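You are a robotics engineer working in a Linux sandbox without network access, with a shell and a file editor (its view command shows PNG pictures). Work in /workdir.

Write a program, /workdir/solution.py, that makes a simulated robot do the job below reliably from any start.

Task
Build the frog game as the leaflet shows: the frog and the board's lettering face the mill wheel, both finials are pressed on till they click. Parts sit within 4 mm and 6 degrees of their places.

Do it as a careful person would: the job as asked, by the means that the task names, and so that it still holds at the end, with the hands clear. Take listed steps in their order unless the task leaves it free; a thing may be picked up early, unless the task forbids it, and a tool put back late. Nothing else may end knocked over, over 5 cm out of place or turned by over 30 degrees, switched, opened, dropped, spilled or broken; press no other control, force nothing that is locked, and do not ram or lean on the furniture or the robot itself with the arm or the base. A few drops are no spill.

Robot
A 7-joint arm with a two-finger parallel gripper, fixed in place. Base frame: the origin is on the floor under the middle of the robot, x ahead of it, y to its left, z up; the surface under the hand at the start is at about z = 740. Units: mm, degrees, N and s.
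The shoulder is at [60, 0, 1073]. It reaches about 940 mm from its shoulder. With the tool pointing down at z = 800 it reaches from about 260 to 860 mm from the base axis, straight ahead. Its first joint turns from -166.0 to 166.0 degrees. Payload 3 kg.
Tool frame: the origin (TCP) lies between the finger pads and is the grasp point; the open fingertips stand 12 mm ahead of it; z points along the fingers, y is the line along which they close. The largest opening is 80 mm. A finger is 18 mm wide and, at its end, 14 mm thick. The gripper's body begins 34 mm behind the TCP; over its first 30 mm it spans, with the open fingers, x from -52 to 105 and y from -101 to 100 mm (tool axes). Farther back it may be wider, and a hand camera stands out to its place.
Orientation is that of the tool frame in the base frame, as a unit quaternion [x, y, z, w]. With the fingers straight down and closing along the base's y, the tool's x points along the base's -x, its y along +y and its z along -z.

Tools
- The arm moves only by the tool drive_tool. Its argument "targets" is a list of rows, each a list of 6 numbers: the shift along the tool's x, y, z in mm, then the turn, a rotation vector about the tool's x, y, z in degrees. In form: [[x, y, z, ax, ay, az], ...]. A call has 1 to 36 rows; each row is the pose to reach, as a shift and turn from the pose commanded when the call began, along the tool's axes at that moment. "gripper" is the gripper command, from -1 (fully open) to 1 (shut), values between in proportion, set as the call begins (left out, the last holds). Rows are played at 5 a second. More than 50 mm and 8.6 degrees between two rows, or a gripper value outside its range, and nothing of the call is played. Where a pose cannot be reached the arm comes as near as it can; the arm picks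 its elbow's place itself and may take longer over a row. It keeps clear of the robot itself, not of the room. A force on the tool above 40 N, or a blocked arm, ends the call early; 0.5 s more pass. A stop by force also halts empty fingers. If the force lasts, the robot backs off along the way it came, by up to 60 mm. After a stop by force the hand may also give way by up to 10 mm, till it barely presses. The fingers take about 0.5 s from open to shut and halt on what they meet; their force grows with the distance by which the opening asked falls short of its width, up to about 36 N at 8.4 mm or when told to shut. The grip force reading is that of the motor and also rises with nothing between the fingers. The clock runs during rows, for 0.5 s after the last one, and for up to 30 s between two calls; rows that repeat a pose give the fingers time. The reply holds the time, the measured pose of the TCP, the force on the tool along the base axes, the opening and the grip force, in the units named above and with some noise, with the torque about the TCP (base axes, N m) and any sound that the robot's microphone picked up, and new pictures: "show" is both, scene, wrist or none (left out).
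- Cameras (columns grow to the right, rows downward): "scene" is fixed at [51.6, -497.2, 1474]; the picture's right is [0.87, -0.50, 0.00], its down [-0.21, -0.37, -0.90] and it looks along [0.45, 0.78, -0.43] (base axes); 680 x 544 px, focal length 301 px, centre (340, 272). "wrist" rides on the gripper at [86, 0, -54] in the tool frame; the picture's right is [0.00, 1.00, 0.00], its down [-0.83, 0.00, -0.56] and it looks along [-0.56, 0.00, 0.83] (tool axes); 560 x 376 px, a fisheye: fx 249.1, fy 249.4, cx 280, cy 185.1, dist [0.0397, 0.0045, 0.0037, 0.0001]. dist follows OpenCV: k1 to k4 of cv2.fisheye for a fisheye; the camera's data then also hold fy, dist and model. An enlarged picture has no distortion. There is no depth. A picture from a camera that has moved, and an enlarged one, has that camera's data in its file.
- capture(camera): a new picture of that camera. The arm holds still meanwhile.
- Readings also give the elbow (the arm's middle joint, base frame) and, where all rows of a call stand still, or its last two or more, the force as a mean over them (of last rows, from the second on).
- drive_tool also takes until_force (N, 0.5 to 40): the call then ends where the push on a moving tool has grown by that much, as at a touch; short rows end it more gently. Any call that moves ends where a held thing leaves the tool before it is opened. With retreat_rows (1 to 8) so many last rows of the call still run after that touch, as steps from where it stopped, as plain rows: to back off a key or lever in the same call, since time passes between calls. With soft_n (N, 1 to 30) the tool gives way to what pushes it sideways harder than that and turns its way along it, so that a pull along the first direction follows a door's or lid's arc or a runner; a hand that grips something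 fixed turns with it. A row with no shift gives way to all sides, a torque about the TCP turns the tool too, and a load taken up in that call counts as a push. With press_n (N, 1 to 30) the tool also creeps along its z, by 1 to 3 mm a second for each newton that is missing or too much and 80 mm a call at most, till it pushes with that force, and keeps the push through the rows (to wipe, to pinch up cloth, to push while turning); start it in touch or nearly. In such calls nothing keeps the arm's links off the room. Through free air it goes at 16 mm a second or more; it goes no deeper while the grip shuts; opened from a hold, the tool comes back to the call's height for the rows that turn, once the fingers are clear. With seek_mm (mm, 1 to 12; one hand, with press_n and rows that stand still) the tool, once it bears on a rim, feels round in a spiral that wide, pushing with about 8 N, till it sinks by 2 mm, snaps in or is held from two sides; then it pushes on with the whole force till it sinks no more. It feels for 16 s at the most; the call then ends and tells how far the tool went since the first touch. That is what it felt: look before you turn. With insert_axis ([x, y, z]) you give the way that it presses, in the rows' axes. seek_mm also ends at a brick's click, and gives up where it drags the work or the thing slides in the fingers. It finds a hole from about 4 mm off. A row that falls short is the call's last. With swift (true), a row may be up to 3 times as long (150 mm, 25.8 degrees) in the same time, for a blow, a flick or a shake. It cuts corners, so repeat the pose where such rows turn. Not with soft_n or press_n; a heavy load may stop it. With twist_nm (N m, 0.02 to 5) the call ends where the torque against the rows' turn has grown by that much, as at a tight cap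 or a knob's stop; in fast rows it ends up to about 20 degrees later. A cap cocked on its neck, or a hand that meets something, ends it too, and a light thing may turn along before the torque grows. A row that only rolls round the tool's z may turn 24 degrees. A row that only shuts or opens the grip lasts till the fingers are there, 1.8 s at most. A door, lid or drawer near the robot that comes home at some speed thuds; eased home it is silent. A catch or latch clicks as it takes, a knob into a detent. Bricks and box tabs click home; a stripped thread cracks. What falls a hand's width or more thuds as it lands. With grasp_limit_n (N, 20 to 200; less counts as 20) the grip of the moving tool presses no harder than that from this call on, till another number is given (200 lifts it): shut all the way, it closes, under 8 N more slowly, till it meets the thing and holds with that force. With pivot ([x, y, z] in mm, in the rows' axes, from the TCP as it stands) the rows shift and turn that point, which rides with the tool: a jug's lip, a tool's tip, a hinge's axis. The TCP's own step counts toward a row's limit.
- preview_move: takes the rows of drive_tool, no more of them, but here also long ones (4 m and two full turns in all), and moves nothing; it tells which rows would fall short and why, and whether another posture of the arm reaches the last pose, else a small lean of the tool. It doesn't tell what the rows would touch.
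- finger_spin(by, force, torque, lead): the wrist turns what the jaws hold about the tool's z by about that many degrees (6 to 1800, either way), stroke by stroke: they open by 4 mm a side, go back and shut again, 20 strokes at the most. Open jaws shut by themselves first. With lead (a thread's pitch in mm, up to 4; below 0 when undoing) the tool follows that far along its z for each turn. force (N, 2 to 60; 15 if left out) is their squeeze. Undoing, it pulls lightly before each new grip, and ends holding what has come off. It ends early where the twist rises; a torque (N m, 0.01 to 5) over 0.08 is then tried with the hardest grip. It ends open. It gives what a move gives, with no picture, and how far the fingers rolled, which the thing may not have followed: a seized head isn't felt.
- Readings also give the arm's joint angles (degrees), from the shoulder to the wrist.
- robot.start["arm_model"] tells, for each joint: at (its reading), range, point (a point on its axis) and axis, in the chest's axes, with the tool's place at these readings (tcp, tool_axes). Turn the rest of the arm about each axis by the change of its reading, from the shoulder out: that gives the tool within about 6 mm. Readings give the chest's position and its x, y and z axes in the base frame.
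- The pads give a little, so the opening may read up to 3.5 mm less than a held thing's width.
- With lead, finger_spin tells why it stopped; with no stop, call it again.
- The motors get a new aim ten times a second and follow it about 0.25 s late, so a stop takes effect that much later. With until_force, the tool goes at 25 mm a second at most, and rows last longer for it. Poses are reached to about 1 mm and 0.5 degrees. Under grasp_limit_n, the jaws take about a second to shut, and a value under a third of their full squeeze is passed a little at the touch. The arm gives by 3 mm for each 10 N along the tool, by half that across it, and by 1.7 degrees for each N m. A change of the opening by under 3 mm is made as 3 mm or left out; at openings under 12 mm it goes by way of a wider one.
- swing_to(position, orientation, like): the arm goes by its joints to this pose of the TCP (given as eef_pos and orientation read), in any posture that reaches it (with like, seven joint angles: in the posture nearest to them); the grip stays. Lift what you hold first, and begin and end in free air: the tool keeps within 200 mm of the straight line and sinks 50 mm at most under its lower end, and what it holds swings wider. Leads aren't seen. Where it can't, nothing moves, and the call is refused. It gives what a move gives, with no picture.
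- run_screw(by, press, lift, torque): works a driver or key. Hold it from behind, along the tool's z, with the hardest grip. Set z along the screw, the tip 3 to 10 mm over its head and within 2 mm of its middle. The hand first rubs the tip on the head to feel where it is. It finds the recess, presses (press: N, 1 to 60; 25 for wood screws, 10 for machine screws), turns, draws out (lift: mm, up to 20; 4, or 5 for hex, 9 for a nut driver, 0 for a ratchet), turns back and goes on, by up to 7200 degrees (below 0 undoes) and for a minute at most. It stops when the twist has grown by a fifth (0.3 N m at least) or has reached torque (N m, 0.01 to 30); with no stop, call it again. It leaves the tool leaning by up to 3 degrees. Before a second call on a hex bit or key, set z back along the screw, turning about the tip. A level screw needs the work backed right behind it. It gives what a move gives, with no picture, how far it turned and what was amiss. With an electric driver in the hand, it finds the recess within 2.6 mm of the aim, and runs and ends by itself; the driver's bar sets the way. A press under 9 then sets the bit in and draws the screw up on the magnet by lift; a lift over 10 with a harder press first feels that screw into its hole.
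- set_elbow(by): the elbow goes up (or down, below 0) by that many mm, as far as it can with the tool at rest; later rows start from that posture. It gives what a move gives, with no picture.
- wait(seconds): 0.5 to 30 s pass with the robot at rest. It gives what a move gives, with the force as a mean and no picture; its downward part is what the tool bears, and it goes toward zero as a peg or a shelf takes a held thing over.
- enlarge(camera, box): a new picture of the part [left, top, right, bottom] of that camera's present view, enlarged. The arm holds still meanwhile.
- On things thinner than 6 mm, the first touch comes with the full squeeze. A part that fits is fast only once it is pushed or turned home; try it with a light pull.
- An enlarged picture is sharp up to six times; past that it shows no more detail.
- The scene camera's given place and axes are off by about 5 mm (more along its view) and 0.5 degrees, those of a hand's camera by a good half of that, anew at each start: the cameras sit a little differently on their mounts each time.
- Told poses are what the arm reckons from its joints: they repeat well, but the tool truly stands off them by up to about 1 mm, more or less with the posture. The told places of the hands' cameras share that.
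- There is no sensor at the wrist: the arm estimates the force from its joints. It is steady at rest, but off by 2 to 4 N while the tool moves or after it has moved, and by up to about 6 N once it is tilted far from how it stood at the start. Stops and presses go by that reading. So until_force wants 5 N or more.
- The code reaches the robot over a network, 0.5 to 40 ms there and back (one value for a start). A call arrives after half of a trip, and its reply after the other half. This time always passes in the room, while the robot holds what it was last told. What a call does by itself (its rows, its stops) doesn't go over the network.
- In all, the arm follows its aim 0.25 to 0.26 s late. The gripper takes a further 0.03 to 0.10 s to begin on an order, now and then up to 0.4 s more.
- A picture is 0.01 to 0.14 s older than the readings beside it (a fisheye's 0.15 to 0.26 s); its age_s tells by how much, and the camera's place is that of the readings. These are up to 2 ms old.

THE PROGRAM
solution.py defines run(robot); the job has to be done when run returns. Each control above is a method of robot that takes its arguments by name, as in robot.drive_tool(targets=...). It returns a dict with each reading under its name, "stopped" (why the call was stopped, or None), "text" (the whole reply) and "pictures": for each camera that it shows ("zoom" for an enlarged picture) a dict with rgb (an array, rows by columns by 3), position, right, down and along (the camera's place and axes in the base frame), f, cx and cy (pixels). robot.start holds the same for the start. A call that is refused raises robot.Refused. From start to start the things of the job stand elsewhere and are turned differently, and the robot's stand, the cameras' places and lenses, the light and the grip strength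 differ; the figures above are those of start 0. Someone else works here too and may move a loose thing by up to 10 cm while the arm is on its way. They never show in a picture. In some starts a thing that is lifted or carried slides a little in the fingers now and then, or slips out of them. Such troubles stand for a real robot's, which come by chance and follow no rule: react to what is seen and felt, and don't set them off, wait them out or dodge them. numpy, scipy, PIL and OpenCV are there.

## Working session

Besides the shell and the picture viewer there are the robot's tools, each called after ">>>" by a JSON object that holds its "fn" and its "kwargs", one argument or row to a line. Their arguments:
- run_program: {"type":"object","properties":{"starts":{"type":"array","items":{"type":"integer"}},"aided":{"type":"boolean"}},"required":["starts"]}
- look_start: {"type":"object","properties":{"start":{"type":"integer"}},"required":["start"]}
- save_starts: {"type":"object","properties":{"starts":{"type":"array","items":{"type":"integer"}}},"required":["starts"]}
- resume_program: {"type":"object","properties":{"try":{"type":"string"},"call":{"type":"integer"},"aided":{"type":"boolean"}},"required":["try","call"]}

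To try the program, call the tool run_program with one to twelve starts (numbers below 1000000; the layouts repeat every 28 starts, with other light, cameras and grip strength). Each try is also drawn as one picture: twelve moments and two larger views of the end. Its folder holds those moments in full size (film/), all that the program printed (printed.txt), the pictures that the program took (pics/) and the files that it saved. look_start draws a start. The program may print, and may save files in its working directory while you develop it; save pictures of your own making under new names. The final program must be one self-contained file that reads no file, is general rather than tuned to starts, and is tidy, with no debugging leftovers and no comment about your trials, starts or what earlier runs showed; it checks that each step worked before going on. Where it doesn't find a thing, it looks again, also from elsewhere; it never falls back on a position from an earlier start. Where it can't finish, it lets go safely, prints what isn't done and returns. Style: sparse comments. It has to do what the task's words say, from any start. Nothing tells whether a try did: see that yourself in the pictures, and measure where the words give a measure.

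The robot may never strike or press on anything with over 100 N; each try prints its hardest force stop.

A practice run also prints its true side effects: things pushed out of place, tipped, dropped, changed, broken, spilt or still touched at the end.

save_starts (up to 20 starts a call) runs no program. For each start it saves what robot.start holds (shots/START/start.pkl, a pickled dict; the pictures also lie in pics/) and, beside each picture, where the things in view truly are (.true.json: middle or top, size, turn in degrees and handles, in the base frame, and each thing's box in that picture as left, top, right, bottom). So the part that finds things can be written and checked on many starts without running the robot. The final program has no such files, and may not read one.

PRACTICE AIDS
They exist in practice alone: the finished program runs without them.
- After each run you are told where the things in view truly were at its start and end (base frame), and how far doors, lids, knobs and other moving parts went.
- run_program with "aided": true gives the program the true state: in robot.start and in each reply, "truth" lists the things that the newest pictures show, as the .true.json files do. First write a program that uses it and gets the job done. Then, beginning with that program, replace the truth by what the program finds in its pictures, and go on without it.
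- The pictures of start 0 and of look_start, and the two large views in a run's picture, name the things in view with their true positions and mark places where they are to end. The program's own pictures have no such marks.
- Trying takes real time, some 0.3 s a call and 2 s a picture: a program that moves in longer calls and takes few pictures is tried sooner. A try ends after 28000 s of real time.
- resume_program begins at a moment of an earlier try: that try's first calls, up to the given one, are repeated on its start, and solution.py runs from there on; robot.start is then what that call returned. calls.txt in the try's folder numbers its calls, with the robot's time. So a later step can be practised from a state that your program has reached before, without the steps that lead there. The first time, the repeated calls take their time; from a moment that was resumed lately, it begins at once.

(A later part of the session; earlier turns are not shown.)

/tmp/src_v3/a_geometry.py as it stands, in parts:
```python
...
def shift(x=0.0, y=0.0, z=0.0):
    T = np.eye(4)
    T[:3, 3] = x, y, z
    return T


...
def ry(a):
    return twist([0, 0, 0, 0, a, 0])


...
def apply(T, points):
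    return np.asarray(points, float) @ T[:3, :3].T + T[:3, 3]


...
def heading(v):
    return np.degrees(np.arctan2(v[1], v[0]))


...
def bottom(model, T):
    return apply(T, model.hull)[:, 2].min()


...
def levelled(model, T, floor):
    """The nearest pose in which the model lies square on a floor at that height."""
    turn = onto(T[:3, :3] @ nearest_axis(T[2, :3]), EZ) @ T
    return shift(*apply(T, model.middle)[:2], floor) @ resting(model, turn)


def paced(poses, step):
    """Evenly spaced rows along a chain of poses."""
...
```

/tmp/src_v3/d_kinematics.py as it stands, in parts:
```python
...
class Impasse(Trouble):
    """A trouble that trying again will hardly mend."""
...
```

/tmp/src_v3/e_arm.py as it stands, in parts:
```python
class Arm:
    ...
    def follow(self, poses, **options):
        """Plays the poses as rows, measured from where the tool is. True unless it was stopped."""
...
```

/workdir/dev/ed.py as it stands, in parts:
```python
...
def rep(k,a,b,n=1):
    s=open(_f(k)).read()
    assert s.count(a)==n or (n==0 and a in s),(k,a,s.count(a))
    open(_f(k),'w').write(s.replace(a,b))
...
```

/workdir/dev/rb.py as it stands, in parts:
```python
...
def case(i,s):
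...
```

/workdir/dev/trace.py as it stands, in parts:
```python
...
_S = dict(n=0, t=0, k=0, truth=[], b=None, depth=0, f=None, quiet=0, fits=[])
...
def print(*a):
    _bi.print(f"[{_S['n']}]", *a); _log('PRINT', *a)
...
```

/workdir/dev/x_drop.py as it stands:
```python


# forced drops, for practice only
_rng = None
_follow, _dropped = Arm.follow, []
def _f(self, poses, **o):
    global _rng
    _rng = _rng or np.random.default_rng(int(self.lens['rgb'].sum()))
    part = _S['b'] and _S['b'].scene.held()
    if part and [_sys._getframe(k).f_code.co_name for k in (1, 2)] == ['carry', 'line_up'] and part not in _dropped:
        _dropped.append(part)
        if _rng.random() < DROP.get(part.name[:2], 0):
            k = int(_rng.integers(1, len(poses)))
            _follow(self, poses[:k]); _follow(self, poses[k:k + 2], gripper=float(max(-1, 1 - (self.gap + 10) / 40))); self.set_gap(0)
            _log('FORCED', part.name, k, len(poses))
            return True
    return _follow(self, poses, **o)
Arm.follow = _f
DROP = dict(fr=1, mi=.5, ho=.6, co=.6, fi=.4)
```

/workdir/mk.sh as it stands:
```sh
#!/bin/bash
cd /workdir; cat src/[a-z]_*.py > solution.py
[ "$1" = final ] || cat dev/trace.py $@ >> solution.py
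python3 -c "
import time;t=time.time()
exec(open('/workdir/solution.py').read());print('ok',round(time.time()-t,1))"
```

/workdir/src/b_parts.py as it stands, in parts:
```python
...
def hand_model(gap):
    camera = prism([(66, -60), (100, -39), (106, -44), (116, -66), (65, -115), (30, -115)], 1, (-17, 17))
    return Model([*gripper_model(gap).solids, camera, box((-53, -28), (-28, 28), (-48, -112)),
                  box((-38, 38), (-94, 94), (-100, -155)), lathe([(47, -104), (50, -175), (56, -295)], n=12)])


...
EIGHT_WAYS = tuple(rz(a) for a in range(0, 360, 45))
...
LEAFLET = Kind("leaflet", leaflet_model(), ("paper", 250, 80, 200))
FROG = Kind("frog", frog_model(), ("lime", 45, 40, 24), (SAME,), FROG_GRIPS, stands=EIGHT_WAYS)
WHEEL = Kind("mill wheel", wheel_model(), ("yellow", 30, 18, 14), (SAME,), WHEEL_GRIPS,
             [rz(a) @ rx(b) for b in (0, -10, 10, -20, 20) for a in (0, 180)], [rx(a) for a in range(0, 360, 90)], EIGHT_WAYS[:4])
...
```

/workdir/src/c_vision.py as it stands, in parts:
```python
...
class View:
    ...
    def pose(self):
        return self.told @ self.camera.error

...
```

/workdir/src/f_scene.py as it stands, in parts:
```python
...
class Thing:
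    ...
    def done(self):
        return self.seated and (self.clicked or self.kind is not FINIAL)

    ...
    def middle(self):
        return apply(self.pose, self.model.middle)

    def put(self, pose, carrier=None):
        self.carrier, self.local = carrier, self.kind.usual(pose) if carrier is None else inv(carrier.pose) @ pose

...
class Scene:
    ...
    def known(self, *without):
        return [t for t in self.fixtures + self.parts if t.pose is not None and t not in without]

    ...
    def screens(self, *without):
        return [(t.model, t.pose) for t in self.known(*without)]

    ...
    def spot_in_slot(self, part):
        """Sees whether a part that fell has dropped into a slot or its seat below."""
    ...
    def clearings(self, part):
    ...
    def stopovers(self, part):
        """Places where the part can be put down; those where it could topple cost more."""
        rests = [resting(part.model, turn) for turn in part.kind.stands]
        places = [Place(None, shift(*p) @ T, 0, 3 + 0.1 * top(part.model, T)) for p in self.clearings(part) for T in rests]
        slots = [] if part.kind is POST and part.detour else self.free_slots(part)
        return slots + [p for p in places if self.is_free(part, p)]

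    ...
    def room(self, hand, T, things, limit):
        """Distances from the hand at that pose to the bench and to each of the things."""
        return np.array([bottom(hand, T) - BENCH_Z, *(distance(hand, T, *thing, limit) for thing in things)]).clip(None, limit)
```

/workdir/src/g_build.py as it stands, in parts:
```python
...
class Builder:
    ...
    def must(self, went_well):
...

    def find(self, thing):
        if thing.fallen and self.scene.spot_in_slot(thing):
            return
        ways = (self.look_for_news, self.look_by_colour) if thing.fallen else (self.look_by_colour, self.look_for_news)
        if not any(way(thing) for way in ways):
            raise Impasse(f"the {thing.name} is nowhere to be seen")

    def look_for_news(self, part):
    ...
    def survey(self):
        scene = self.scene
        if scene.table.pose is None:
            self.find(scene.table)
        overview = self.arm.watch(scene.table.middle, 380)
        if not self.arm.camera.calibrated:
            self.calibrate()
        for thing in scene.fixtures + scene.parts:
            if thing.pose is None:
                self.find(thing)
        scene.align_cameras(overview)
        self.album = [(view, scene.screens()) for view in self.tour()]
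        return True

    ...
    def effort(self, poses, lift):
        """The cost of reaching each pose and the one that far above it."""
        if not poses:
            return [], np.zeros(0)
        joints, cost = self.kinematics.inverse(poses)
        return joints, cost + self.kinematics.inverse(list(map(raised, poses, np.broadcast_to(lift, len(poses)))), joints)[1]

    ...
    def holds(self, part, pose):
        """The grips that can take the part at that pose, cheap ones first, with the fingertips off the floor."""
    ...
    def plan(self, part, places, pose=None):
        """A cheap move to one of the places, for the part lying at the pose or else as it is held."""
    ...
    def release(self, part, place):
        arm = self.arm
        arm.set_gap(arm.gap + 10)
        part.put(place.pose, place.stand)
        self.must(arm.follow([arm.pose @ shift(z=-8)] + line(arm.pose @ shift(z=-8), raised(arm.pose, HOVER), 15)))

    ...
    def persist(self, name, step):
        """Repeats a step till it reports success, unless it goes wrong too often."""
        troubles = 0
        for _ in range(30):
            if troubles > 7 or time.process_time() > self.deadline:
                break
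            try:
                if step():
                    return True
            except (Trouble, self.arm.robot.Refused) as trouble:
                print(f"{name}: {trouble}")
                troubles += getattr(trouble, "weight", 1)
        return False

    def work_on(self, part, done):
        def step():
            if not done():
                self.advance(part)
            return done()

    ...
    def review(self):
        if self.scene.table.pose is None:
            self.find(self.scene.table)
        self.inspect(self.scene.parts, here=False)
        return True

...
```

```bash
cd /workdir && cat dev/rb.py dev/pl.py dev/ed.py dev/dr.py dev/res.py; cat lb.sh
```

```text
from pl import *
def case(i,s):
    rng=np.random.default_rng(100*s+i);b=world(s);sc=b.scene;p=sc.parts[i]
    if any(t.pose is None for t in sc.fixtures) or p.pose is None: return None,None
    for q in sc.parts[:i]: q.put(q.seat.pose,q.seat.stand)
    A,B=p.middle,p.seat.pose[:3,3]
    for k in range(900):
        c=A+rng.uniform(0,1)*(B-A)+np.r_[rng.normal(0,35+k/15,2),0]
        lie=ry(99*rng.choice([-1,1])) if p.kind is FROG else p.kind.lies[rng.integers(2) if p.kind in(SIDE,BACK) else 0]
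        T=shift(*c[:2],sc.floor(c))@resting(p.model,rz(rng.uniform(0,360))@lie)
        if sc.floor(c)>800 and p.kind is not FINIAL: T=raised(T,max(0,(p.kind is not HOOP)*6))
        if all(distance(p.model,raised(T,1.5),*o,2)>0 for o in sc.screens(p)) and sc.inland(c)>-25: break
    p.put(T);p.fallen=True
    return b,p
if __name__=='__main__':
  for i in map(int,sys.argv[1].split(',')):
    for s in eval(sys.argv[2]):
        b,p=case(i,s)
        if not b: continue
        t=time.time();h=next(b.holds(p,p.pose),None);r,z=norm(p.middle[:2]),p.middle[2]
        import re
        o=sim(b,p,lambda:p.seated);o=re.sub(r' ?\(?\d+s\)?','',o).replace('None','B').replace('post holder','H').replace('board rack','R')
        print('ok ' if p.seated else 'BAD',i,s,f'r{r:.0f} z{z:.0f}','' if h else 'nohold',o,f'{time.time()-t:.0f}s',flush=True)
from ld import *
import json
def world(s):
    st=pickle.load(open(f'/workdir/shots/{s}/start.pkl','rb'))
    class R:
        start=st
        def capture(s,camera): return st
    b=Builder(R());sc=b.scene
    tr=[]
    for f in glob.glob(f'/workdir/shots/{s}/pics/*.true.json'):
        j=json.load(open(f));tr+=j if isinstance(j,list) else j['things']
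    tr=list({(t['name'],tuple(t['centre'])):t for t in tr}.values())
    def P(t):
        T=shift(*t['centre'])@rz(t['yaw'])
        if t['name']=='mill wheel': return T
        if t['name']=='finial': T=T@ry(90)
        return T@shift(z=-t['size'][2]/2)
    by=lambda n:[P(t) for t in tr if t['name']==n]
    sc.table.put(by('game table')[0])
    if by('back board'): sc.rack.put(by('back board')[0]@inv(sc.parts[6].local))
    h=by('hoop')
    if len(h)==2: H=h[0].copy();H[:3,3]=(h[0][:3,3]+h[1][:3,3])/2;sc.holder.put(H@shift(0,30,-5.5))
    sc.leaflet.put(pickle.load(open('/workdir/dev/leaf.pkl','rb'))[s])
    for p,T in zip(sc.parts[:1],by('frog')): p.put(raised(T,.5))
    for p,T in zip(sc.parts[1:2],by('mill wheel')): p.put(raised(T,.4))
    for p,T in zip(sc.parts[-2:],by('finial')): p.put(T)
    for t in sc.known(): sc.ground+=list(apply(t.pose,t.model.hull)[:,:2])
    return b
def state(run,k):
    d=load(run,k);b=world(int(run.split('start')[1])%28);sc=b.scene
    for t,(n,T) in zip(sc.fixtures+sc.parts,d['things']):
        t.carrier=None;t.local=T
    return b,d
def tell(b,p):
    t=time.time();out=f' {p.name[:2]} '
    c=b.route(p,p.pose)
    if not c: return out+f'NONE({time.time()-t:.0f}s)'
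    out+='%.0f:%d%s'%(c.cost,angle(c.grip.at(p.pose)[:3,2],-EZ)+.5,'L'*int(c.grip.lean[2,2]<.999))
    if c.place.stand is not p.seat.stand: out+=f'[w{c.grip.width:.0f} via {c.place.stand and c.place.stand.name} {angle(c.place.pose[:3,2],EZ):.0f} {time.time()-t:.0f}s]'
    return out

def sim(b,p,until):
    out=''
    for _ in range(6):
        if until(): break
        t=time.time();c=b.route(p,p.pose)
        out+=f' {p.name[:2]}'
        if not c:
            d=b.plan_nudge(p)
            if not d: return out+' NONE'
            out+=f' DRAG{norm(d[1]):.0f}({time.time()-t:.0f}s)';p.put(shift(*d[1])@p.pose);continue
        out+='%.0f:%d%s'%(c.cost,angle(c.grip.at(p.pose)[:3,2],-EZ)+.5,'L'*int(c.grip.lean[2,2]<.999))
        if c.place.stand is not p.seat.stand: out+=f'[w{c.grip.width:.0f}>{c.place.stand and c.place.stand.name} {angle(c.place.pose[:3,2],EZ):.0f} {time.time()-t:.0f}s]'
        p.put(c.place.pose,c.place.stand);p.detour=p.fallen=False
    return out
if __name__=='__main__':
  for s in map(int,sys.argv[1:]) if sys.argv[1:] else range(28):
    b=world(s);out=[f'{s:2d}:']
    def aside(p): p.detour=True;out.append(' ASIDE'+sim(b,p,lambda:not p.detour))
    b.put_aside=aside
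    for p in b.scene.parts:
        if p.kind is POST or p.kind is BACK: b.share_seats(p);b.fetch_finials(p)
        if p.pose is not None: b.share_seats(p)
        out.append(f' {p.name[:4]} ?' if p.pose is None else sim(b,p,lambda:p.seated))
        p.put(p.seat.pose,p.seat.stand)
    print(''.join(out),flush=True)
import re,glob
def _f(k): return glob.glob(f'/workdir/src/{k}_*.py')[0] if len(k)==1 else '/workdir/'+k
def rep(k,a,b,n=1):
    s=open(_f(k)).read()
    assert s.count(a)==n or (n==0 and a in s),(k,a,s.count(a))
    open(_f(k),'w').write(s.replace(a,b))
def fn(k,name,text):
    """replace a def (top level or method) by text"""
    s=open(_f(k)).read()
    ms=list(re.finditer(r'^( *)def '+name+r'\(',s,re.M));assert len(ms)==1,(name,len(ms))
    m=ms[0];ind=len(m[1])
    e=re.compile(r'\n+ {0,%d}[^ \n]'%ind).search(s,m.end())
    end=e.start() if e else len(s.rstrip('\n'))
    start=m.start()
    if not text.strip(): start=len(s[:start].rstrip('\n'))
    open(_f(k),'w').write(s[:start]+text.strip('\n')+s[end:])
from ld import *
def unpack(v):
    cam=Camera();cam.error=v['error'];S=v['screens']
    S=[(hand_model(80),S[0])]+[(ROD,T) for T in S[1:]] if v['fixed'] else [(gripper_model(80),S[0])]
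    return View(dict(v,rgb=cv2.imdecode(v['rgb'],1)[...,::-1].copy()),cam,S)
def rnd(f):
    d=pickle.load(open(f,'rb'));d['full']=[unpack(v) for v in d['full']];d['zooms']=[unpack(v) for v in d['zooms']]
    d['screens']=[(KIND[n].model,T) for n,T,c in d['things'] if T is not None]
    if d['part'] is not None: d['kind']=KIND[d['things'][4+d['part']][0]]
    return d
def cases(pat='*'):
    for r in sorted(glob.glob('/workdir/runs/02[34]_start*')):
        F=sorted(glob.glob(r+'/r*.pkl'))
        for a,b in zip(F,F[1:]):
            import fnmatch
            name=r[-2:]+b[-7:-4]
            if any(fnmatch.fnmatch(name,p) for p in pat.split(',')): yield name,rnd(a),rnd(b)
import sys,re,glob
for d in sys.argv[1:]:
    L=open(d+'/log.txt').read().split('\n')
    out=[];cur=None
    for l in L:
        if l.startswith('LODGE'): out.append([l[6:8],0,''])
        elif out and "'until_force': 7" in l: out[-1][1]+=1
        elif out and l.startswith('SLID'): out[-1][2]+='s'
        elif out and l.startswith('UNCONF'): out[-1][2]+='u'
    print(d.split('/')[-1],' '.join(f'{a}{b}{c}' for a,b,c in out))
    for l in open(d+'/printed.txt'): print('    ',l.rstrip()[:170])
#!/bin/bash
./lg.sh $1 200 | grep "^[A-Z]\|best_of\|spot_in\|->\|force': [1-8]\|measure \|stopped" | sed 's/stopped in row.*/STOP/; s/side board//; s/corner post//; s/mill wheel//; s/back board//; s/ q=[0-9.]*\// /; s/ d \[[^]]*\]//; s/drive [0-9]* //; s/.until_force.: //' | sed -E 's/-> \(([0-9.]+), \(([^)]*)\), \(([^)]*)\), \([^)]*\),/-> \1 \2 \3/' | awk '/^[A-Z_]+( [a-z]*)? ?$/{printf "%s ",$1;next}{print}' | cut -c1-${2:-150}
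```

```bash
cd /workdir && cat dev/trace.py
```

```text
# ================= practice-only tracing
import pickle as _pk, time as _tm, traceback as _tb, sys as _sys, builtins as _bi, os as _os
np.set_printoptions(precision=2, suppress=True, linewidth=200)
_S = dict(n=0, t=0, k=0, truth=[], b=None, depth=0, f=None, quiet=0, fits=[])
def _log(*a):
    if _S['f'] is None: _S['f'] = open('log.txt', 'w')
    _bi.print(*a, file=_S['f'], flush=True)
def print(*a):
    _bi.print(f"[{_S['n']}]", *a); _log('PRINT', *a)
class _Robot:
    def __init__(s, r): s.r = r; s.start = r.start; s.Refused = r.Refused
    def __getattr__(s, name):
        def call(**kw):
            try: r = getattr(s.r, name)(**kw)
            except s.r.Refused as e:
                _log('  REFUSED', name, e); raise
            _S['n'] += 1
            if r.get('truth'): _S['truth'] = r['truth']
            if 'eef_pos' in r:
                _S['t'] = r['time']
                o = {k: (round(v, 2) if isinstance(v, float) else v) for k, v in kw.items() if k not in ('targets', 'position', 'orientation', 'like')}
                snd = ['sound', r['heard']] if 'heard' in r else []
                _log(f"  #{_S['n']} {r['time']:.0f}s {name[:5]}", len(kw.get('targets', [])), o, r['eef_pos'], 'F', r['wrist_force'], 'g', r['finger_gap'], r['stopped'] or '', *snd)
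            return r
        return call
def _overlay(view, m, T, screens):
    im = view.lens['rgb'].copy()
    i, o = visible_edges(m, T, view, screens)
    for u, oo in zip(view.project(apply(T, m.points[i])), o):
        cv2.circle(im, (int(u[0] * 16), int(u[1] * 16)), 12, (0, 255, 255) if oo else (0, 0, 255), -1, cv2.LINE_AA, 4)
    return im
def _name(m):
    return next((k.name for k in (TABLE, RACK, HOLDER, LEAFLET, FROG, WHEEL, HOOP, POST, BACK, SIDE, FINIAL) if k.model is m), 'stand')
def _report(tag, model, guess, f, views, screens, pivot=None):
    if f.pose is None: _log(' ', tag, _name(model), 'none'); return
    _S['k'] += 1
    P = shift(*apply(f.pose, model.middle)) if pivot is None else pivot
    c = apply(f.pose, model.middle)
    tr = min([t for t in _S['truth'] if t['name'] == _name(model)], key=lambda t: norm(t['centre'] - c), default='')
    if tr: tr = f"{(tr['centre'] - c).round(1)} {tr['yaw']:.0f}/{tr.get('tilt')}"
    _log(f"  FIT{_S['k']} {tag} {_name(model)} q={f.quality:.2f}/{f.merit:.2f} n={f.count}", c.round(), f"{heading(f.pose[:3, 2 * (model is FINIAL.model)]):.0f}/{angle(f.pose[:3, 2], EZ):.0f}", 'd', '' if guess is None else untwist(inv(P) @ f.pose @ inv(guess) @ P).round(1), 'tr', tr)
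    ims = [_overlay(v, model, f.pose, screens) for v in views]
    cv2.imwrite(f"f{_S['k']:03d}.jpg", np.hstack([cv2.resize(i, (i.shape[1] * 440 // i.shape[0], 440), interpolation=cv2.INTER_AREA) for i in ims])[..., ::-1], [1, 80])
    b = _S['b']
    _pk.dump(dict(tag=tag, name=_name(model), guess=guess, pose=f.pose, T=b.arm.pose, gap=b.arm.gap, error=b.arm.camera.error, call=_S['n'],
                  things=[(t.name, t.pose) for t in b.scene.fixtures + b.scene.parts],
                  truth=_S['truth'], joints=b.arm.joints, gripped=b.scene.held() and b.scene.held().gripped, views=[dict(v.lens, error=v.camera.error, fixed=v.camera is not b.arm.camera, screens=[T for _, T in v.screens], rgb=cv2.imencode('.jpg', v.lens['rgb'][..., ::-1], [1, 96, cv2.IMWRITE_JPEG_SAMPLING_FACTOR, cv2.IMWRITE_JPEG_SAMPLING_FACTOR_444])[1]) for v in views]), open(f"f{_S['k']:03d}.pkl", 'wb'))
_fit, _search = fit, search
def fit(model, guess, views, sigma, screens=(), pivot=None, **kw):
    f = _fit(model, guess, views, sigma, screens, pivot, **kw)
    tag = _sys._getframe(1).f_code.co_name
    _S['fits'].append((f, views, screens, model))
    if tag == 'refresh' and (f.merit > .3 or f.count <= 30) or tag == 'align' and sigma[0] < 1: _log('  ok', _name(model), f'{f.quality:.2f}', f.count, np.array(apart(guess, f.pose)))
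    elif not _S['quiet']: _report(tag, model, guess, f, views, screens, pivot)
    return f
def search(model, rests, radius, views, screens, *a):
    _S['quiet'] += 1; f = _search(model, rests, radius, views, screens, *a); _S['quiet'] -= 1
    _report('search', model, None, f, views, screens)
    return f
def _multi(name):
    fn = getattr(Scene, name)
    def w(self, part, *a):
        g = part.pose; _S['fits'] = []; _S['quiet'] += 1
        try: r = fn(self, part, *a)
        finally: _S['quiet'] -= 1
        F = _S['fits']
        F = [f for f in F if f[3] is part.model]
        f = max(F, key=lambda f: f[0].merit) if name == 'confirm' else min(F, key=lambda f: sum(apart(f[0].pose, part.pose)))
        _report(name, part.model, g, *f[:3], None if name == 'confirm' else self.arm.pose)
        if name == 'confirm' and not r: _log('UNCONFIRMED')
        if name != 'confirm' and f is not F[0]: _log(f'SLID from {F[0][0].merit:.2f} n={F[0][0].count}', r)
        return r
    setattr(Scene, name, w)
_bo = best_of
def best_of(model, poses, views, screens):
    _S['quiet'] += 1; f = _bo(model, poses, views, screens); _S['quiet'] -= 1
    _report('best_of', model, None, f, views, screens); _S['fits'] = []
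    return f
_multi('confirm'); _multi('measure_held')
_cal = calibrate
def calibrate(camera, *a, **k):
    r = _cal(camera, *a, **k); _log('CAL', untwist(camera.error), r[0][:3, 3], r[1]); return r
def _wrap(cls, name):
    fn = getattr(cls, name, None)
    if fn is None: return
    def w(self, *a, **k):
        if cls is Builder: _S['b'] = self
        pass
        _log(name.upper(), *[x.name for x in a if isinstance(x, Thing)]); t = _tm.process_time()
        r = fn(self, *a, **k)
        if name == 'route': _log('  ->', None if r is None else (round(float(r.cost), 1), r.grip.pose[:3, 3].round(1), r.grip.pose[:3, 2], r.grip.pose[:3, 0].round(), r.grip.opening, r.place.stand and r.place.stand.name, r.place.pose[:3, 3].round()), f'{_tm.process_time() - t:.1f}s')
        return r
    setattr(cls, name, w)
for _n in 'build find look_for_news look_by_colour route pick lodge press inspect survey show nudge read_board let_go put_aside'.split(): _wrap(Builder, _n)
_settle = Arm.settle
def _s(self, goal, heights):
    r = _settle(self, goal, heights); _log('  settled', self.pose[:3, 3] - goal[:3, 3], untwist(inv(goal) @ self.pose)[3:], 'goal', goal[:3, 3], 'q', self.joints.round(0)); return r
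Arm.settle = _s
_run = run
def run(robot):
    t = _tm.time()
    try: _run(_Robot(robot))
    except Exception: _log(_tb.format_exc()); print(_tb.format_exc()[-120:])
    print(f"end {_S['t']:.0f}s real {_tm.time() - t:.0f}s cpu {_tm.process_time():.0f}s")
```

```bash
cd /workdir && ./mk.sh && cd dev && cat > t1.py <<'EOF'
from rb import *
for s in range(1,28,4):
    b,p=case(0,s)
    if not b: continue
    H=list(b.holds(p,p.pose))
    print(s,p.middle.round(),'head dir',heading(p.pose[:3,2]).round(),len(H))
    for g in H[:8]: print('   w',g.width,g.pose[:3,3].round(),g.pose[:3,2].round(2),g.pose[:3,0].round(1),round(g.cost,1),g.by_tips)
EOF
python3 t1.py
```

```text
[0] ok 1.0
1 [402. 488. 838.] head dir 171.0 29
   w 62 [-0.  0. 17.] [-0.82  0.   -0.57] [ 0.6 -0.  -0.8] 4.5 False
   w 62 [-0.  0. 17.] [-0.8  -0.21 -0.56] [ 0.6 -0.  -0.8] 4.8 False
   w 62 [-0.  0. 17.] [-0.94  0.   -0.34] [ 0.3 -0.  -0.9] 3.5 False
   w 62 [ 1.  0. 17.] [-0.92 -0.21 -0.33] [ 0.3 -0.  -0.9] 4.3 False
   w 62 [ 1.  0. 17.] [-0.92  0.21 -0.33] [ 0.3 -0.  -0.9] 4.5 False
   w 62 [-0.  0. 17.] [-1.  0. -0.] [-0. -0.  1.] 3.9 False
   w 62 [-0.  0. 17.] [-1.  0.  0.] [-0.  0. -1.] 3.9 False
   w 62 [ 1.  0. 17.] [-0.98  0.21 -0.  ] [-0.  0.  1.] 4.7 False
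5 [274. 559. 838.] head dir -23.0 22
   w 62 [-0.  0. 17.] [-0.82  0.   -0.57] [ 0.6 -0.  -0.8] 4.7 False
   w 62 [-0.  0. 17.] [-0.8  -0.21 -0.56] [ 0.6 -0.  -0.8] 4.8 False
   w 62 [-0.  0. 17.] [-0.94  0.   -0.34] [ 0.3 -0.  -0.9] 3.7 False
   w 62 [ 1.  0. 17.] [-0.92 -0.21 -0.33] [ 0.3 -0.  -0.9] 4.3 False
   w 62 [ 1.  0. 17.] [-0.92  0.21 -0.33] [ 0.3  0.  -0.9] 5.0 False
   w 62 [-0.  0. 17.] [-1.  0. -0.] [-0. -0.  1.] 3.9 False
   w 62 [-0.  0. 17.] [-1.  0.  0.] [-0.  0. -1.] 3.9 False
   w 62 [ 1.  0. 17.] [-0.98  0.21  0.  ] [-0.  0. -1.] 5.1 False
9 [365. 448. 762.] head dir -85.0 4
   w 62 [ 0.  0. 17.] [ 0.8  -0.21 -0.56] [-0.6 -0.  -0.8] 7.1 False
   w 62 [-1.  0. 17.] [ 0.92 -0.21 -0.33] [ 0.3 -0.   0.9] 7.1 False
   w 62 [-1.  0. 17.] [ 0.92 -0.21 -0.33] [-0.3 -0.  -0.9] 7.1 False
   w 62 [-1.  0. 17.] [ 0.98 -0.21 -0.  ] [ 0. -0.  1.] 7.5 False
13 [395. 637. 838.] head dir 50.0 23
   w 62 [ 0.  0. 17.] [-1. -0. -0.] [-0. -0.  1.] 3.9 False
   w 62 [ 0.  0. 17.] [-1.  0.  0.] [-0.  0. -1.] 3.9 False
   w 62 [ 1.  0. 17.] [-0.98  0.21 -0.  ] [-0. -0.  1.] 4.7 False
   w 62 [ 1.  0. 17.] [-0.98 -0.21 -0.  ] [-0. -0.  1.] 5.1 False
   w 62 [ 1.  0. 17.] [-0.98  0.21  0.  ] [-0.  0. -1.] 4.7 False
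   w 62 [ 1.  0. 17.] [-0.98 -0.21  0.  ] [-0.  0. -1.] 5.1 False
   w 62 [ 1.  0. 17.] [-0.92 -0.21 -0.33] [ 0.3  0.  -0.9] 4.7 False
   w 62 [ 1.  0. 17.] [-0.92 -0.21 -0.33] [-0.3 -0.   0.9] 4.7 False
17 [329. 676. 838.] head dir 174.0 26
   w 62 [ 0.  0. 17.] [ 0.82 -0.   -0.57] [-0.6 -0.  -0.8] 4.8 False
   w 62 [ 0.  0. 17.] [ 0.8  -0.21 -0.56] [-0.6 -0.  -0.8] 5.6 False
   w 62 [ 0.  0. 17.] [ 0.94 -0.   -0.34] [-0.3  0.  -0.9] 3.8 False
   w 62 [-1.  0. 17.] [ 0.92 -0.21 -0.33] [-0.3 -0.  -0.9] 5.2 False
   w 62 [-1.  0. 17.] [ 0.92  0.21 -0.33] [-0.3  0.  -0.9] 4.3 False
   w 62 [ 0.  0. 17.] [ 1. -0.  0.] [ 0. -0. -1.] 3.9 False
   w 62 [ 0.  0. 17.] [ 1. -0. -0.] [0. 0. 1.] 3.9 False
   w 62 [-1.  0. 17.] [ 0.92  0.21 -0.33] [ 0.3 -0.   0.9] 4.5 False
21 [334. 278. 838.] head dir -165.0 28
   w 62 [-0. -0. 17.] [-0.82  0.   -0.57] [ 0.6 -0.  -0.8] 4.6 False
   w 62 [-0. -0. 17.] [-0.94  0.   -0.34] [ 0.3 -0.  -0.9] 3.6 False
   w 62 [-0. -0. 17.] [-0.8  -0.21 -0.56] [ 0.6 -0.  -0.8] 5.0 False
   w 62 [ 1. -0. 17.] [-0.92 -0.21 -0.33] [ 0.3 -0.  -0.9] 4.4 False
   w 62 [ 1. -0. 17.] [-0.98 -0.21  0.  ] [-0. -0. -1.] 4.6 False
   w 62 [ 1. -0. 17.] [-0.98 -0.21 -0.  ] [-0.  0.  1.] 4.6 False
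   w 62 [-0. -0. 17.] [-1.  0.  0.] [-0. -0. -1.] 4.2 False
   w 62 [-0. -0. 17.] [-1. -0. -0.] [-0.  0.  1.] 4.2 False
25 [455. 402. 838.] head dir -115.0 23
   w 62 [ 0.  0. 17.] [ 0.94 -0.   -0.34] [ 0.3 -0.   0.9] 3.5 False
   w 62 [-1.  0. 17.] [ 0.92 -0.21 -0.33] [ 0.3 -0.   0.9] 4.3 False
   w 62 [ 0.  0. 17.] [ 1. -0. -0.] [ 0. -0.  1.] 3.9 False
   w 62 [-1.  0. 17.] [ 0.92  0.21 -0.33] [ 0.3 -0.   0.9] 4.8 False
   w 62 [-1.  0. 17.] [ 0.98  0.21 -0.  ] [0. 0. 1.] 5.2 False
   w 62 [-1.  0. 17.] [ 0.98 -0.21 -0.  ] [ 0. -0.  1.] 4.8 False
   w 62 [-1.  0. 17.] [0.98 0.21 0.  ] [ 0.  0. -1.] 5.2 False
   w 62 [ 0.  0. 17.] [ 0.94 -0.    0.34] [-0.3 -0.   0.9] 4.3 False
```

```bash
cd /workdir/dev && cat > t1.py <<'EOF'
from rb import *
for s in range(1,28,4):
    b,p=case(0,s)
    if not b: continue
    sc=b.scene
    S=sc.stopovers(p)
    on=[(q,b.plan(p,[p.seat],q.pose)) for q in S]
    good=[q for q,m in on if m]
    m=b.plan(p,good,p.pose)
    print(s,'clear',[c.round() for c in sc.clearings(p)],'stop',len(S),'onward',len(good),'move',m and m.cost)
    if not m and good:
        g=next(b.holds(p,p.pose))
        for q in good[:8]:
            T=q.pose@g.pose;j,c=b.effort([T],25)
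            print('    ',T[2,2].round(2),c,sc.room(hand_model(72),T,sc.screens(p),12).round(0))
EOF
python3 t1.py 2>&1 | head -50
```

```text
1 clear [array([403., 253., 740.]), array([443., 313., 740.]), array([643., 193., 740.])] stop 24 onward 24 move None
     -0.57 [0.] [-45.  12.  12.  12.  12.   9.  12.  12.  12.  12.  12.  12.  12. -16.  12.]
     -0.57 [0.01] [-45.  -1.  12.  12.  12.  12.  12.  12.  -0.  12.  12.  12.  12.   5.  12.]
     -0.57 [1.06] [-45. -18.  12.  12.  12.  12.  12.  12.  12.  12.  12.  12.  12.  12.  12.]
     -0.57 [inf] [-45. -22.  12.  12.  12.  12.  12.  12.  12.  12.  12.  12.  12.  12.  12.]
     -0.57 [inf] [-45. -24.  12.  12.  12.  12.  12.  12.  12.  12.  12.  12.  12.  12.  12.]
     -0.57 [inf] [-45.  12.  12.  12.  12.  12.  12.  12.  12.  12.  12.  12.  12.  12.  12.]
     -0.57 [0.] [-45.  12.  12.  12.  12.  10.  12.  12.  12.  12.  12.  12.  12.  12.  12.]
     -0.57 [0.] [-45.  12.  12.  12.  12.   3.  12.  12.  12.  12.  12.  12.  12.   5.  12.]
5 clear [array([417., 292., 740.]), array([497., 272., 740.]), array([417., 372., 740.])] stop 24 onward 24 move None
     -0.57 [0.] [-45.  12.  12.  12.  12.  12.  12.  -1.  12.  12.  12.  12.  12.  12.  12.]
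     -0.57 [0.] [-45.  12.  12.  11.  12.  12.  12.   9.  -8.  12.  12.  12.  12.  12.  12.]
     -0.57 [1.31] [-45. -10.  12.  12.  12.  12.  12.  12.  12.  12.  12.  12.  12.  12.  12.]
     -0.57 [inf] [-45.  -8.  12.  12.  12.  12.  12.  12.  12.  12.  12.  12.  12.  12.  12.]
     -0.57 [inf] [-45. -10.  12.  12.  12.  12.  12.  12.  12.  12.  12.  12.  12.  12.  12.]
     -0.57 [inf] [-45.  12.  12.  12.  12.  12.  12.  12.  12.  12.  12.  12.  12.  12.  12.]
     -0.57 [0.] [-45.  12.  12.  12.  12.  12.  12.  12.  12.  12.  12.  12.  12.  12.  12.]
     -0.57 [0.] [-45.  12.  12.  12.  12.  12.  12.  12.  12.  12.  12.  12.  12.  10.  12.]
9 clear [array([372., 381., 740.]), array([412., 441., 740.]), array([512., 221., 740.])] stop 24 onward 24 move None
     -0.56 [inf] [-47. -23.  12.  12.  12.  12.  12.  12.  12.  12.  12.  12.  12.  12.  12.]
     -0.56 [inf] [-47.   0.  12.  12.  12.  12.  12.  12.  12.  12.  12.  12.  12.  12.  12.]
     -0.56 [0.24] [-47.  12.  12.  12.  12.  12.  12.  12.  12.  12.  12.  12.  12.  12.  12.]
     -0.56 [0.] [-47.  12.  12.  12.  12.  12.  12.  12.  12.  12.  12.  12.  12.  12.  12.]
     -0.56 [0.] [-47.  12.  12.  12.  12.  12.  11.  12.  12.  12.  12.  12.  12.  12.  -7.]
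     -0.56 [0.] [-47.  12.  12.  12.  12.  12.   6.  12.  12. -16.  12.  12.  12.  12.  -6.]
     -0.56 [1.59] [-47. -14.  12.  12.  12.  12.  12.   7.  12.  12.  12.  12.  12.  12.  12.]
     -0.56 [inf] [-47. -22.  12.  12.  12.  12.  12.  12.  12.  12.  12.  12.  12.  12.  12.]
13 clear [array([434., 344., 740.]), array([194., 564., 740.]), array([254., 504., 740.])] stop 24 onward 24 move None
     -0.0 [0.18] [-39.  12.  12.  -4.  12. -23.  12.  12.  12.  12.  12.  12.  12. -22.  12.]
     -0.0 [inf] [-39. -19.  12. -45.  12.  11.  -0. -37. -27. -19.  12.  12.  12. -22.  12.]
     -0.0 [0.05] [-39. -25.  12.  12.  12.  12.  12.  12.  12.  12.  12.  12.  12.  12.   7.]
     -0.0 [0.] [-39. -25.  12.  12.  12.  12.  12.  12.  12.  12.  12.  12.  12.  12. -27.]
     -0.0 [0.] [-39.   4.  12.  12.  12.  12.  12.  12.  12.  12.  12.  12.  12.  12. -27.]
     -0.0 [inf] [-39.  12.  12.  12.  12.  12.  12.  12.  12.  12.  12.  12.  12.  12.  12.]
     -0.0 [0.] [-39.  12.  12.  12.  12. -21.  12.  12.  12.  12.  12.  12.  12.  12.  12.]
     -0.0 [0.] [-39.  12.  12.  12.  12. -33.  12.  12.  12.  12.  12.  12.  12.  12.  12.]
17 clear [array([512., 354., 740.]), array([472., 414., 740.]), array([272., 974., 740.])] stop 24 onward 16 move None
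     -0.57 [inf] [-45.  12.  12.  12.  12.  12.  12.  12.  12.  12.  12.  12.  12.  12. -16.]
     -0.57 [inf] [-45.  12.  12.  12.  12.  12.  12.  12.  12.  12.  12.  12.  12.  12.   9.]
     -0.57 [0.] [-45.  12.  12.  12.  12.   2.  12.  12.  12.  12.  12.  12.  12.  12.  12.]
     -0.57 [0.] [-45.  12.  12.   9.  12. -16.  12.  12.  12.  12.  12.  12.  12.  12.  12.]
     -0.57 [0.] [-45.  12.  12.  -1.  12.   6.  -9.  -5.  12.  12.  12.  12.  12.  12.  12.]
     -0.57 [0.05] [-45.  12.  12. -17.  12.  12.  -5. -11.  -8. -36.  12.  12.  12.  12.  12.]
     -0.57 [inf] [-45.  12.  12.  -2.  12.  12.   8. -19.   1.  12.  12.  12.  12.  10.  12.]
     -0.57 [inf] [-45.  12.  12.   1.  12.  12.  12.  12.  12.  12.  12.  12.  12.   2.   3.]
21 clear [array([460., 205., 740.]), array([580., 225., 740.]), array([640., 165., 740.])] stop 24 onward 24 move None
     -0.57 [0.] [-45.  12.  12.  12.  12.  -1.  12.  12.  12.  12.  12.  12.  12.  -0.  12.]
     -0.57 [0.14] [-45.  12.  12.  12.  12.   7.  12.  12.   3.   8.  12.  12.  12. -15.  12.]
     -0.57 [inf] [-45. -19.  12.  12.  12.  12.  12.  12.  12.  12.  12.  12.  12.  11.  12.]
     -0.57 [inf] [-45. -21.  12.  12.  12.  12.  12.  12.  12.  12.  12.  12.  12.   9.  12.]
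```

```bash
cd /workdir && cat > /tmp/e.py <<'EOF'
import sys;sys.path.insert(0,'/workdir/dev')
from ed import *
rep('b','''FROG_GRIPS, stands=EIGHT_WAYS)''','''FROG_GRIPS,
            stands=[T @ ry(a) for T in EIGHT_WAYS for a in (0, 18, -18)])''')
rep('g','''        part.put(place.pose, place.stand)
        self.must(arm.follow([arm.pose @ shift(z=-8)]''','''        part.put(place.pose if place.stand else levelled(part.model, place.pose, bottom(part.model, place.pose)), place.stand)
        self.must(arm.follow([arm.pose @ shift(z=-8)]''')
EOF
python3 /tmp/e.py && ./mk.sh && cd dev && timeout 550 python3 rb.py 0 'range(1,28,4)'
```

```text
[0] ok 1.1
ok  0 1 r632 z838   fr DRAG155 fr20:31[w62>B 18] fr3:18 38s
ok  0 5 r622 z838   fr DRAG75 fr18:29[w62>B 18] fr3:18 42s
ok  0 9 r578 z762   fr22:31[w62>B 18] fr3:18 21s
ok  0 13 r750 z838   fr20:31[w62>B 18] fr3:18 18s
ok  0 17 r752 z838   fr18:29[w62>B 18] fr3:18 18s
ok  0 21 r435 z838   fr DRAG155 fr18:29[w62>B 18] fr3:18 45s
ok  0 25 r607 z838   fr17:29[w62>B 18] fr3:18 19s
```

```bash
cd /workdir && cat > /tmp/e.py <<'EOF'
import sys;sys.path.insert(0,'/workdir/dev')
from ed import *
rep('g','''        scene = self.scene
        for thing in scene.fixtures + [part]:
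            if thing.pose is None:
                self.find(thing)
        if part.seated:''','''        scene = self.scene
        self.find(part)
        if part.seated:''')
rep('g','''    def find(self, thing):
        if thing.fallen and self.scene.spot_in_slot(thing):
            return
        ways = (self.look_for_news, self.look_by_colour) if thing.fallen else (self.look_by_colour, self.look_for_news)
        if not any(way(thing) for way in ways):
            raise Impasse(f"the {thing.name} is nowhere to be seen")
''','''    def find(self, *things):
        """Looks for those of the things whose place is not known."""
        usual = (self.look_by_colour, self.look_for_news)
        after_fall = (self.scene.spot_in_slot, self.look_for_news, self.look_by_colour)
        for thing in things:
            if thing.pose is None and not any(way(thing) for way in (after_fall if thing.fallen else usual)):
                raise Impasse(f"the {thing.name} is nowhere to be seen")
''')
rep('g','''        if scene.table.pose is None:
            self.find(scene.table)
        overview''','''        self.find(scene.table)
        overview''')
rep('g','''        for thing in scene.fixtures + scene.parts:
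            if thing.pose is None:
                self.find(thing)
''','''        self.find(*scene.fixtures, *scene.parts)
''')
rep('g','''        if self.scene.table.pose is None:
            self.find(self.scene.table)
''','''        self.find(self.scene.table)
''')
rep('g','''        def step():
            if not done():''','''        def step():
            self.find(*self.scene.fixtures)
            if not done():''')
rep('g','''except (Trouble, self.arm.robot.Refused) as trouble''','''except (Trouble, ValueError, self.arm.robot.Refused) as trouble''')
rep('dev/x_drop.py','''            k = int(_rng.integers(1, len(poses)))
''','''            k = int(_rng.integers(1, len(poses)))
            if part.kind is FROG:
                poses = paced([self.pose] + poses, 6); P = apply(inv(_S['b'].scene.table.pose), np.array(poses)[:, :3, 3])
                k = int(np.argmin(abs(np.maximum(abs(P[:, 0]) - 150, abs(P[:, 1]) - 110) - 14)))
''')
rep('dev/x_drop.py','DROP = dict(fr=1, mi=.5, ho=.6, co=.6, fi=.4)','DROP = dict(fr=1, ho=.6, co=.6, si=.4, fi=.3)')
rep('dev/trace.py',"'build find look_for_news","'build look_for_news")
EOF
python3 /tmp/e.py && ./mk.sh dev/x_drop.py
```

```text
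[0] ok 1.1
```

>>> {"fn": "run_program", "kwargs": {
  "starts": [67,69],
  "aided": true
}}

```text
start 67: the program ran to its end; ended at 1611 s after 960 calls; force stops 0; side effects: none; picture: runs/029_start67/film.png
truly, at the start (base frame, mm): game table middle [390.0, 489.0, 791.0], turned 137.0 degrees; corner post middle [665.0, 375.0, 808.0], turned -41.0 degrees; hoop middle [636.0, 327.0, 779.0], turned -41.0 degrees; corner post middle [710.0, 335.0, 808.0], turned -41.0 degrees; hoop middle [704.0, 268.0, 779.0], turned -41.0 degrees; back board middle [136.0, 673.0, 807.0], turned 50.0 degrees; side board middle [177.0, 640.0, 794.0], turned -40.0 degrees; side board middle [217.0, 607.0, 794.0], turned -40.0 degrees; frog middle [600.0, 223.0, 777.0], turned -133.0 degrees; mill wheel middle [516.0, 281.0, 754.0], turned -45.0 degrees; finial middle [650.0, 160.0, 754.0], turned -152.0 degrees; finial middle [769.0, 156.0, 754.0], turned -85.0 degrees
truly, at the end (base frame, mm): game table middle [390.0, 489.0, 791.0], turned 137.0 degrees; corner post middle [665.0, 375.0, 808.0], turned -41.0 degrees; hoop middle [636.0, 327.0, 779.0], turned -41.0 degrees; corner post middle [710.0, 335.0, 808.0], turned -41.0 degrees; hoop middle [704.0, 268.0, 779.0], turned -41.0 degrees; back board middle [136.0, 673.0, 807.0], turned 50.0 degrees; side board middle [177.0, 640.0, 794.0], turned -40.0 degrees; side board middle [217.0, 607.0, 794.0], turned -40.0 degrees; frog middle [593.0, 230.0, 757.0], turned -160.0 degrees; mill wheel middle [605.0, 14.0, 754.0], turned -172.0 degrees; finial middle [650.0, 160.0, 754.0], turned -152.0 degrees; finial middle [769.0, 156.0, 754.0], turned -85.0 degrees
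[63] frog: it slipped out of the fingers
[492] frog: the frog is nowhere to be seen
[958] frog: the frog is nowhere to be seen
[960] Not done: frog, mill wheel, hoop, hoop, corner post, corner post, back board, side board, side board, finial, finial.
[960] end 1611s real 1652s cpu 621s

start 69: the program ran to its end; ended at 1240 s after 823 calls; force stops 1, the hardest at 40 N; side effects: fg finial1 on the floor; picture: runs/029_start69/film.png
truly, at the start (base frame, mm): game table middle [394.0, 624.0, 791.0], turned -49.0 degrees; corner post middle [621.0, 552.0, 808.0], turned -47.0 degrees; hoop middle [587.0, 508.0, 779.0], turned -47.0 degrees; corner post middle [662.0, 508.0, 808.0], turned -47.0 degrees; hoop middle [648.0, 442.0, 779.0], turned -47.0 degrees; back board middle [136.0, 847.0, 807.0], turned 29.0 degrees; side board middle [161.0, 802.0, 794.0], turned -61.0 degrees; side board middle [186.0, 756.0, 794.0], turned -61.0 degrees; frog middle [488.0, 416.0, 777.0], turned 104.0 degrees; mill wheel middle [528.0, 264.0, 754.0], turned 33.0 degrees; finial middle [589.0, 402.0, 754.0], turned 44.0 degrees; finial middle [304.0, 413.0, 754.0], turned 146.0 degrees
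truly, at the end (base frame, mm): game table middle [394.0, 624.0, 791.0], turned -49.0 degrees; corner post middle [314.0, 897.0, 751.0], turned -117.0 degrees; hoop middle [301.0, 648.0, 823.0], turned -49.0 degrees; corner post middle [662.0, 509.0, 808.0], turned -47.0 degrees; hoop middle [406.0, 527.0, 823.0], turned 131.0 degrees; back board middle [136.0, 847.0, 807.0], turned 29.0 degrees; side board middle [161.0, 802.0, 794.0], turned -61.0 degrees; side board middle [186.0, 756.0, 794.0], turned -61.0 degrees; frog middle [423.0, 650.0, 847.0], turned -48.0 degrees; mill wheel middle [354.0, 588.0, 833.0], turned 132.0 degrees; finial middle [304.0, 413.0, 754.0], turned 146.0 degrees; board rack middle [161.0, 802.0, 753.0], turned -61.0 degrees; leaflet middle [586.0, 822.0, 873.0], turned -41.0 degrees
[67] frog: it slipped out of the fingers
[218] hoop: it slipped out of the fingers
[339] hoop: it slipped out of the fingers
[421] hoop: it slipped out of the fingers
[544] hoop: it slipped out of the fingers
[598] hoop: it slipped out of the fingers
[760] corner post: it slipped out of the fingers
[792] corner post: there is no way to get at it
[821] corner post: there is no way to get at it
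[823] Not done: corner post, corner post, back board, side board, side board, finial, finial.
[823] end 1240s real 1203s cpu 323s
```

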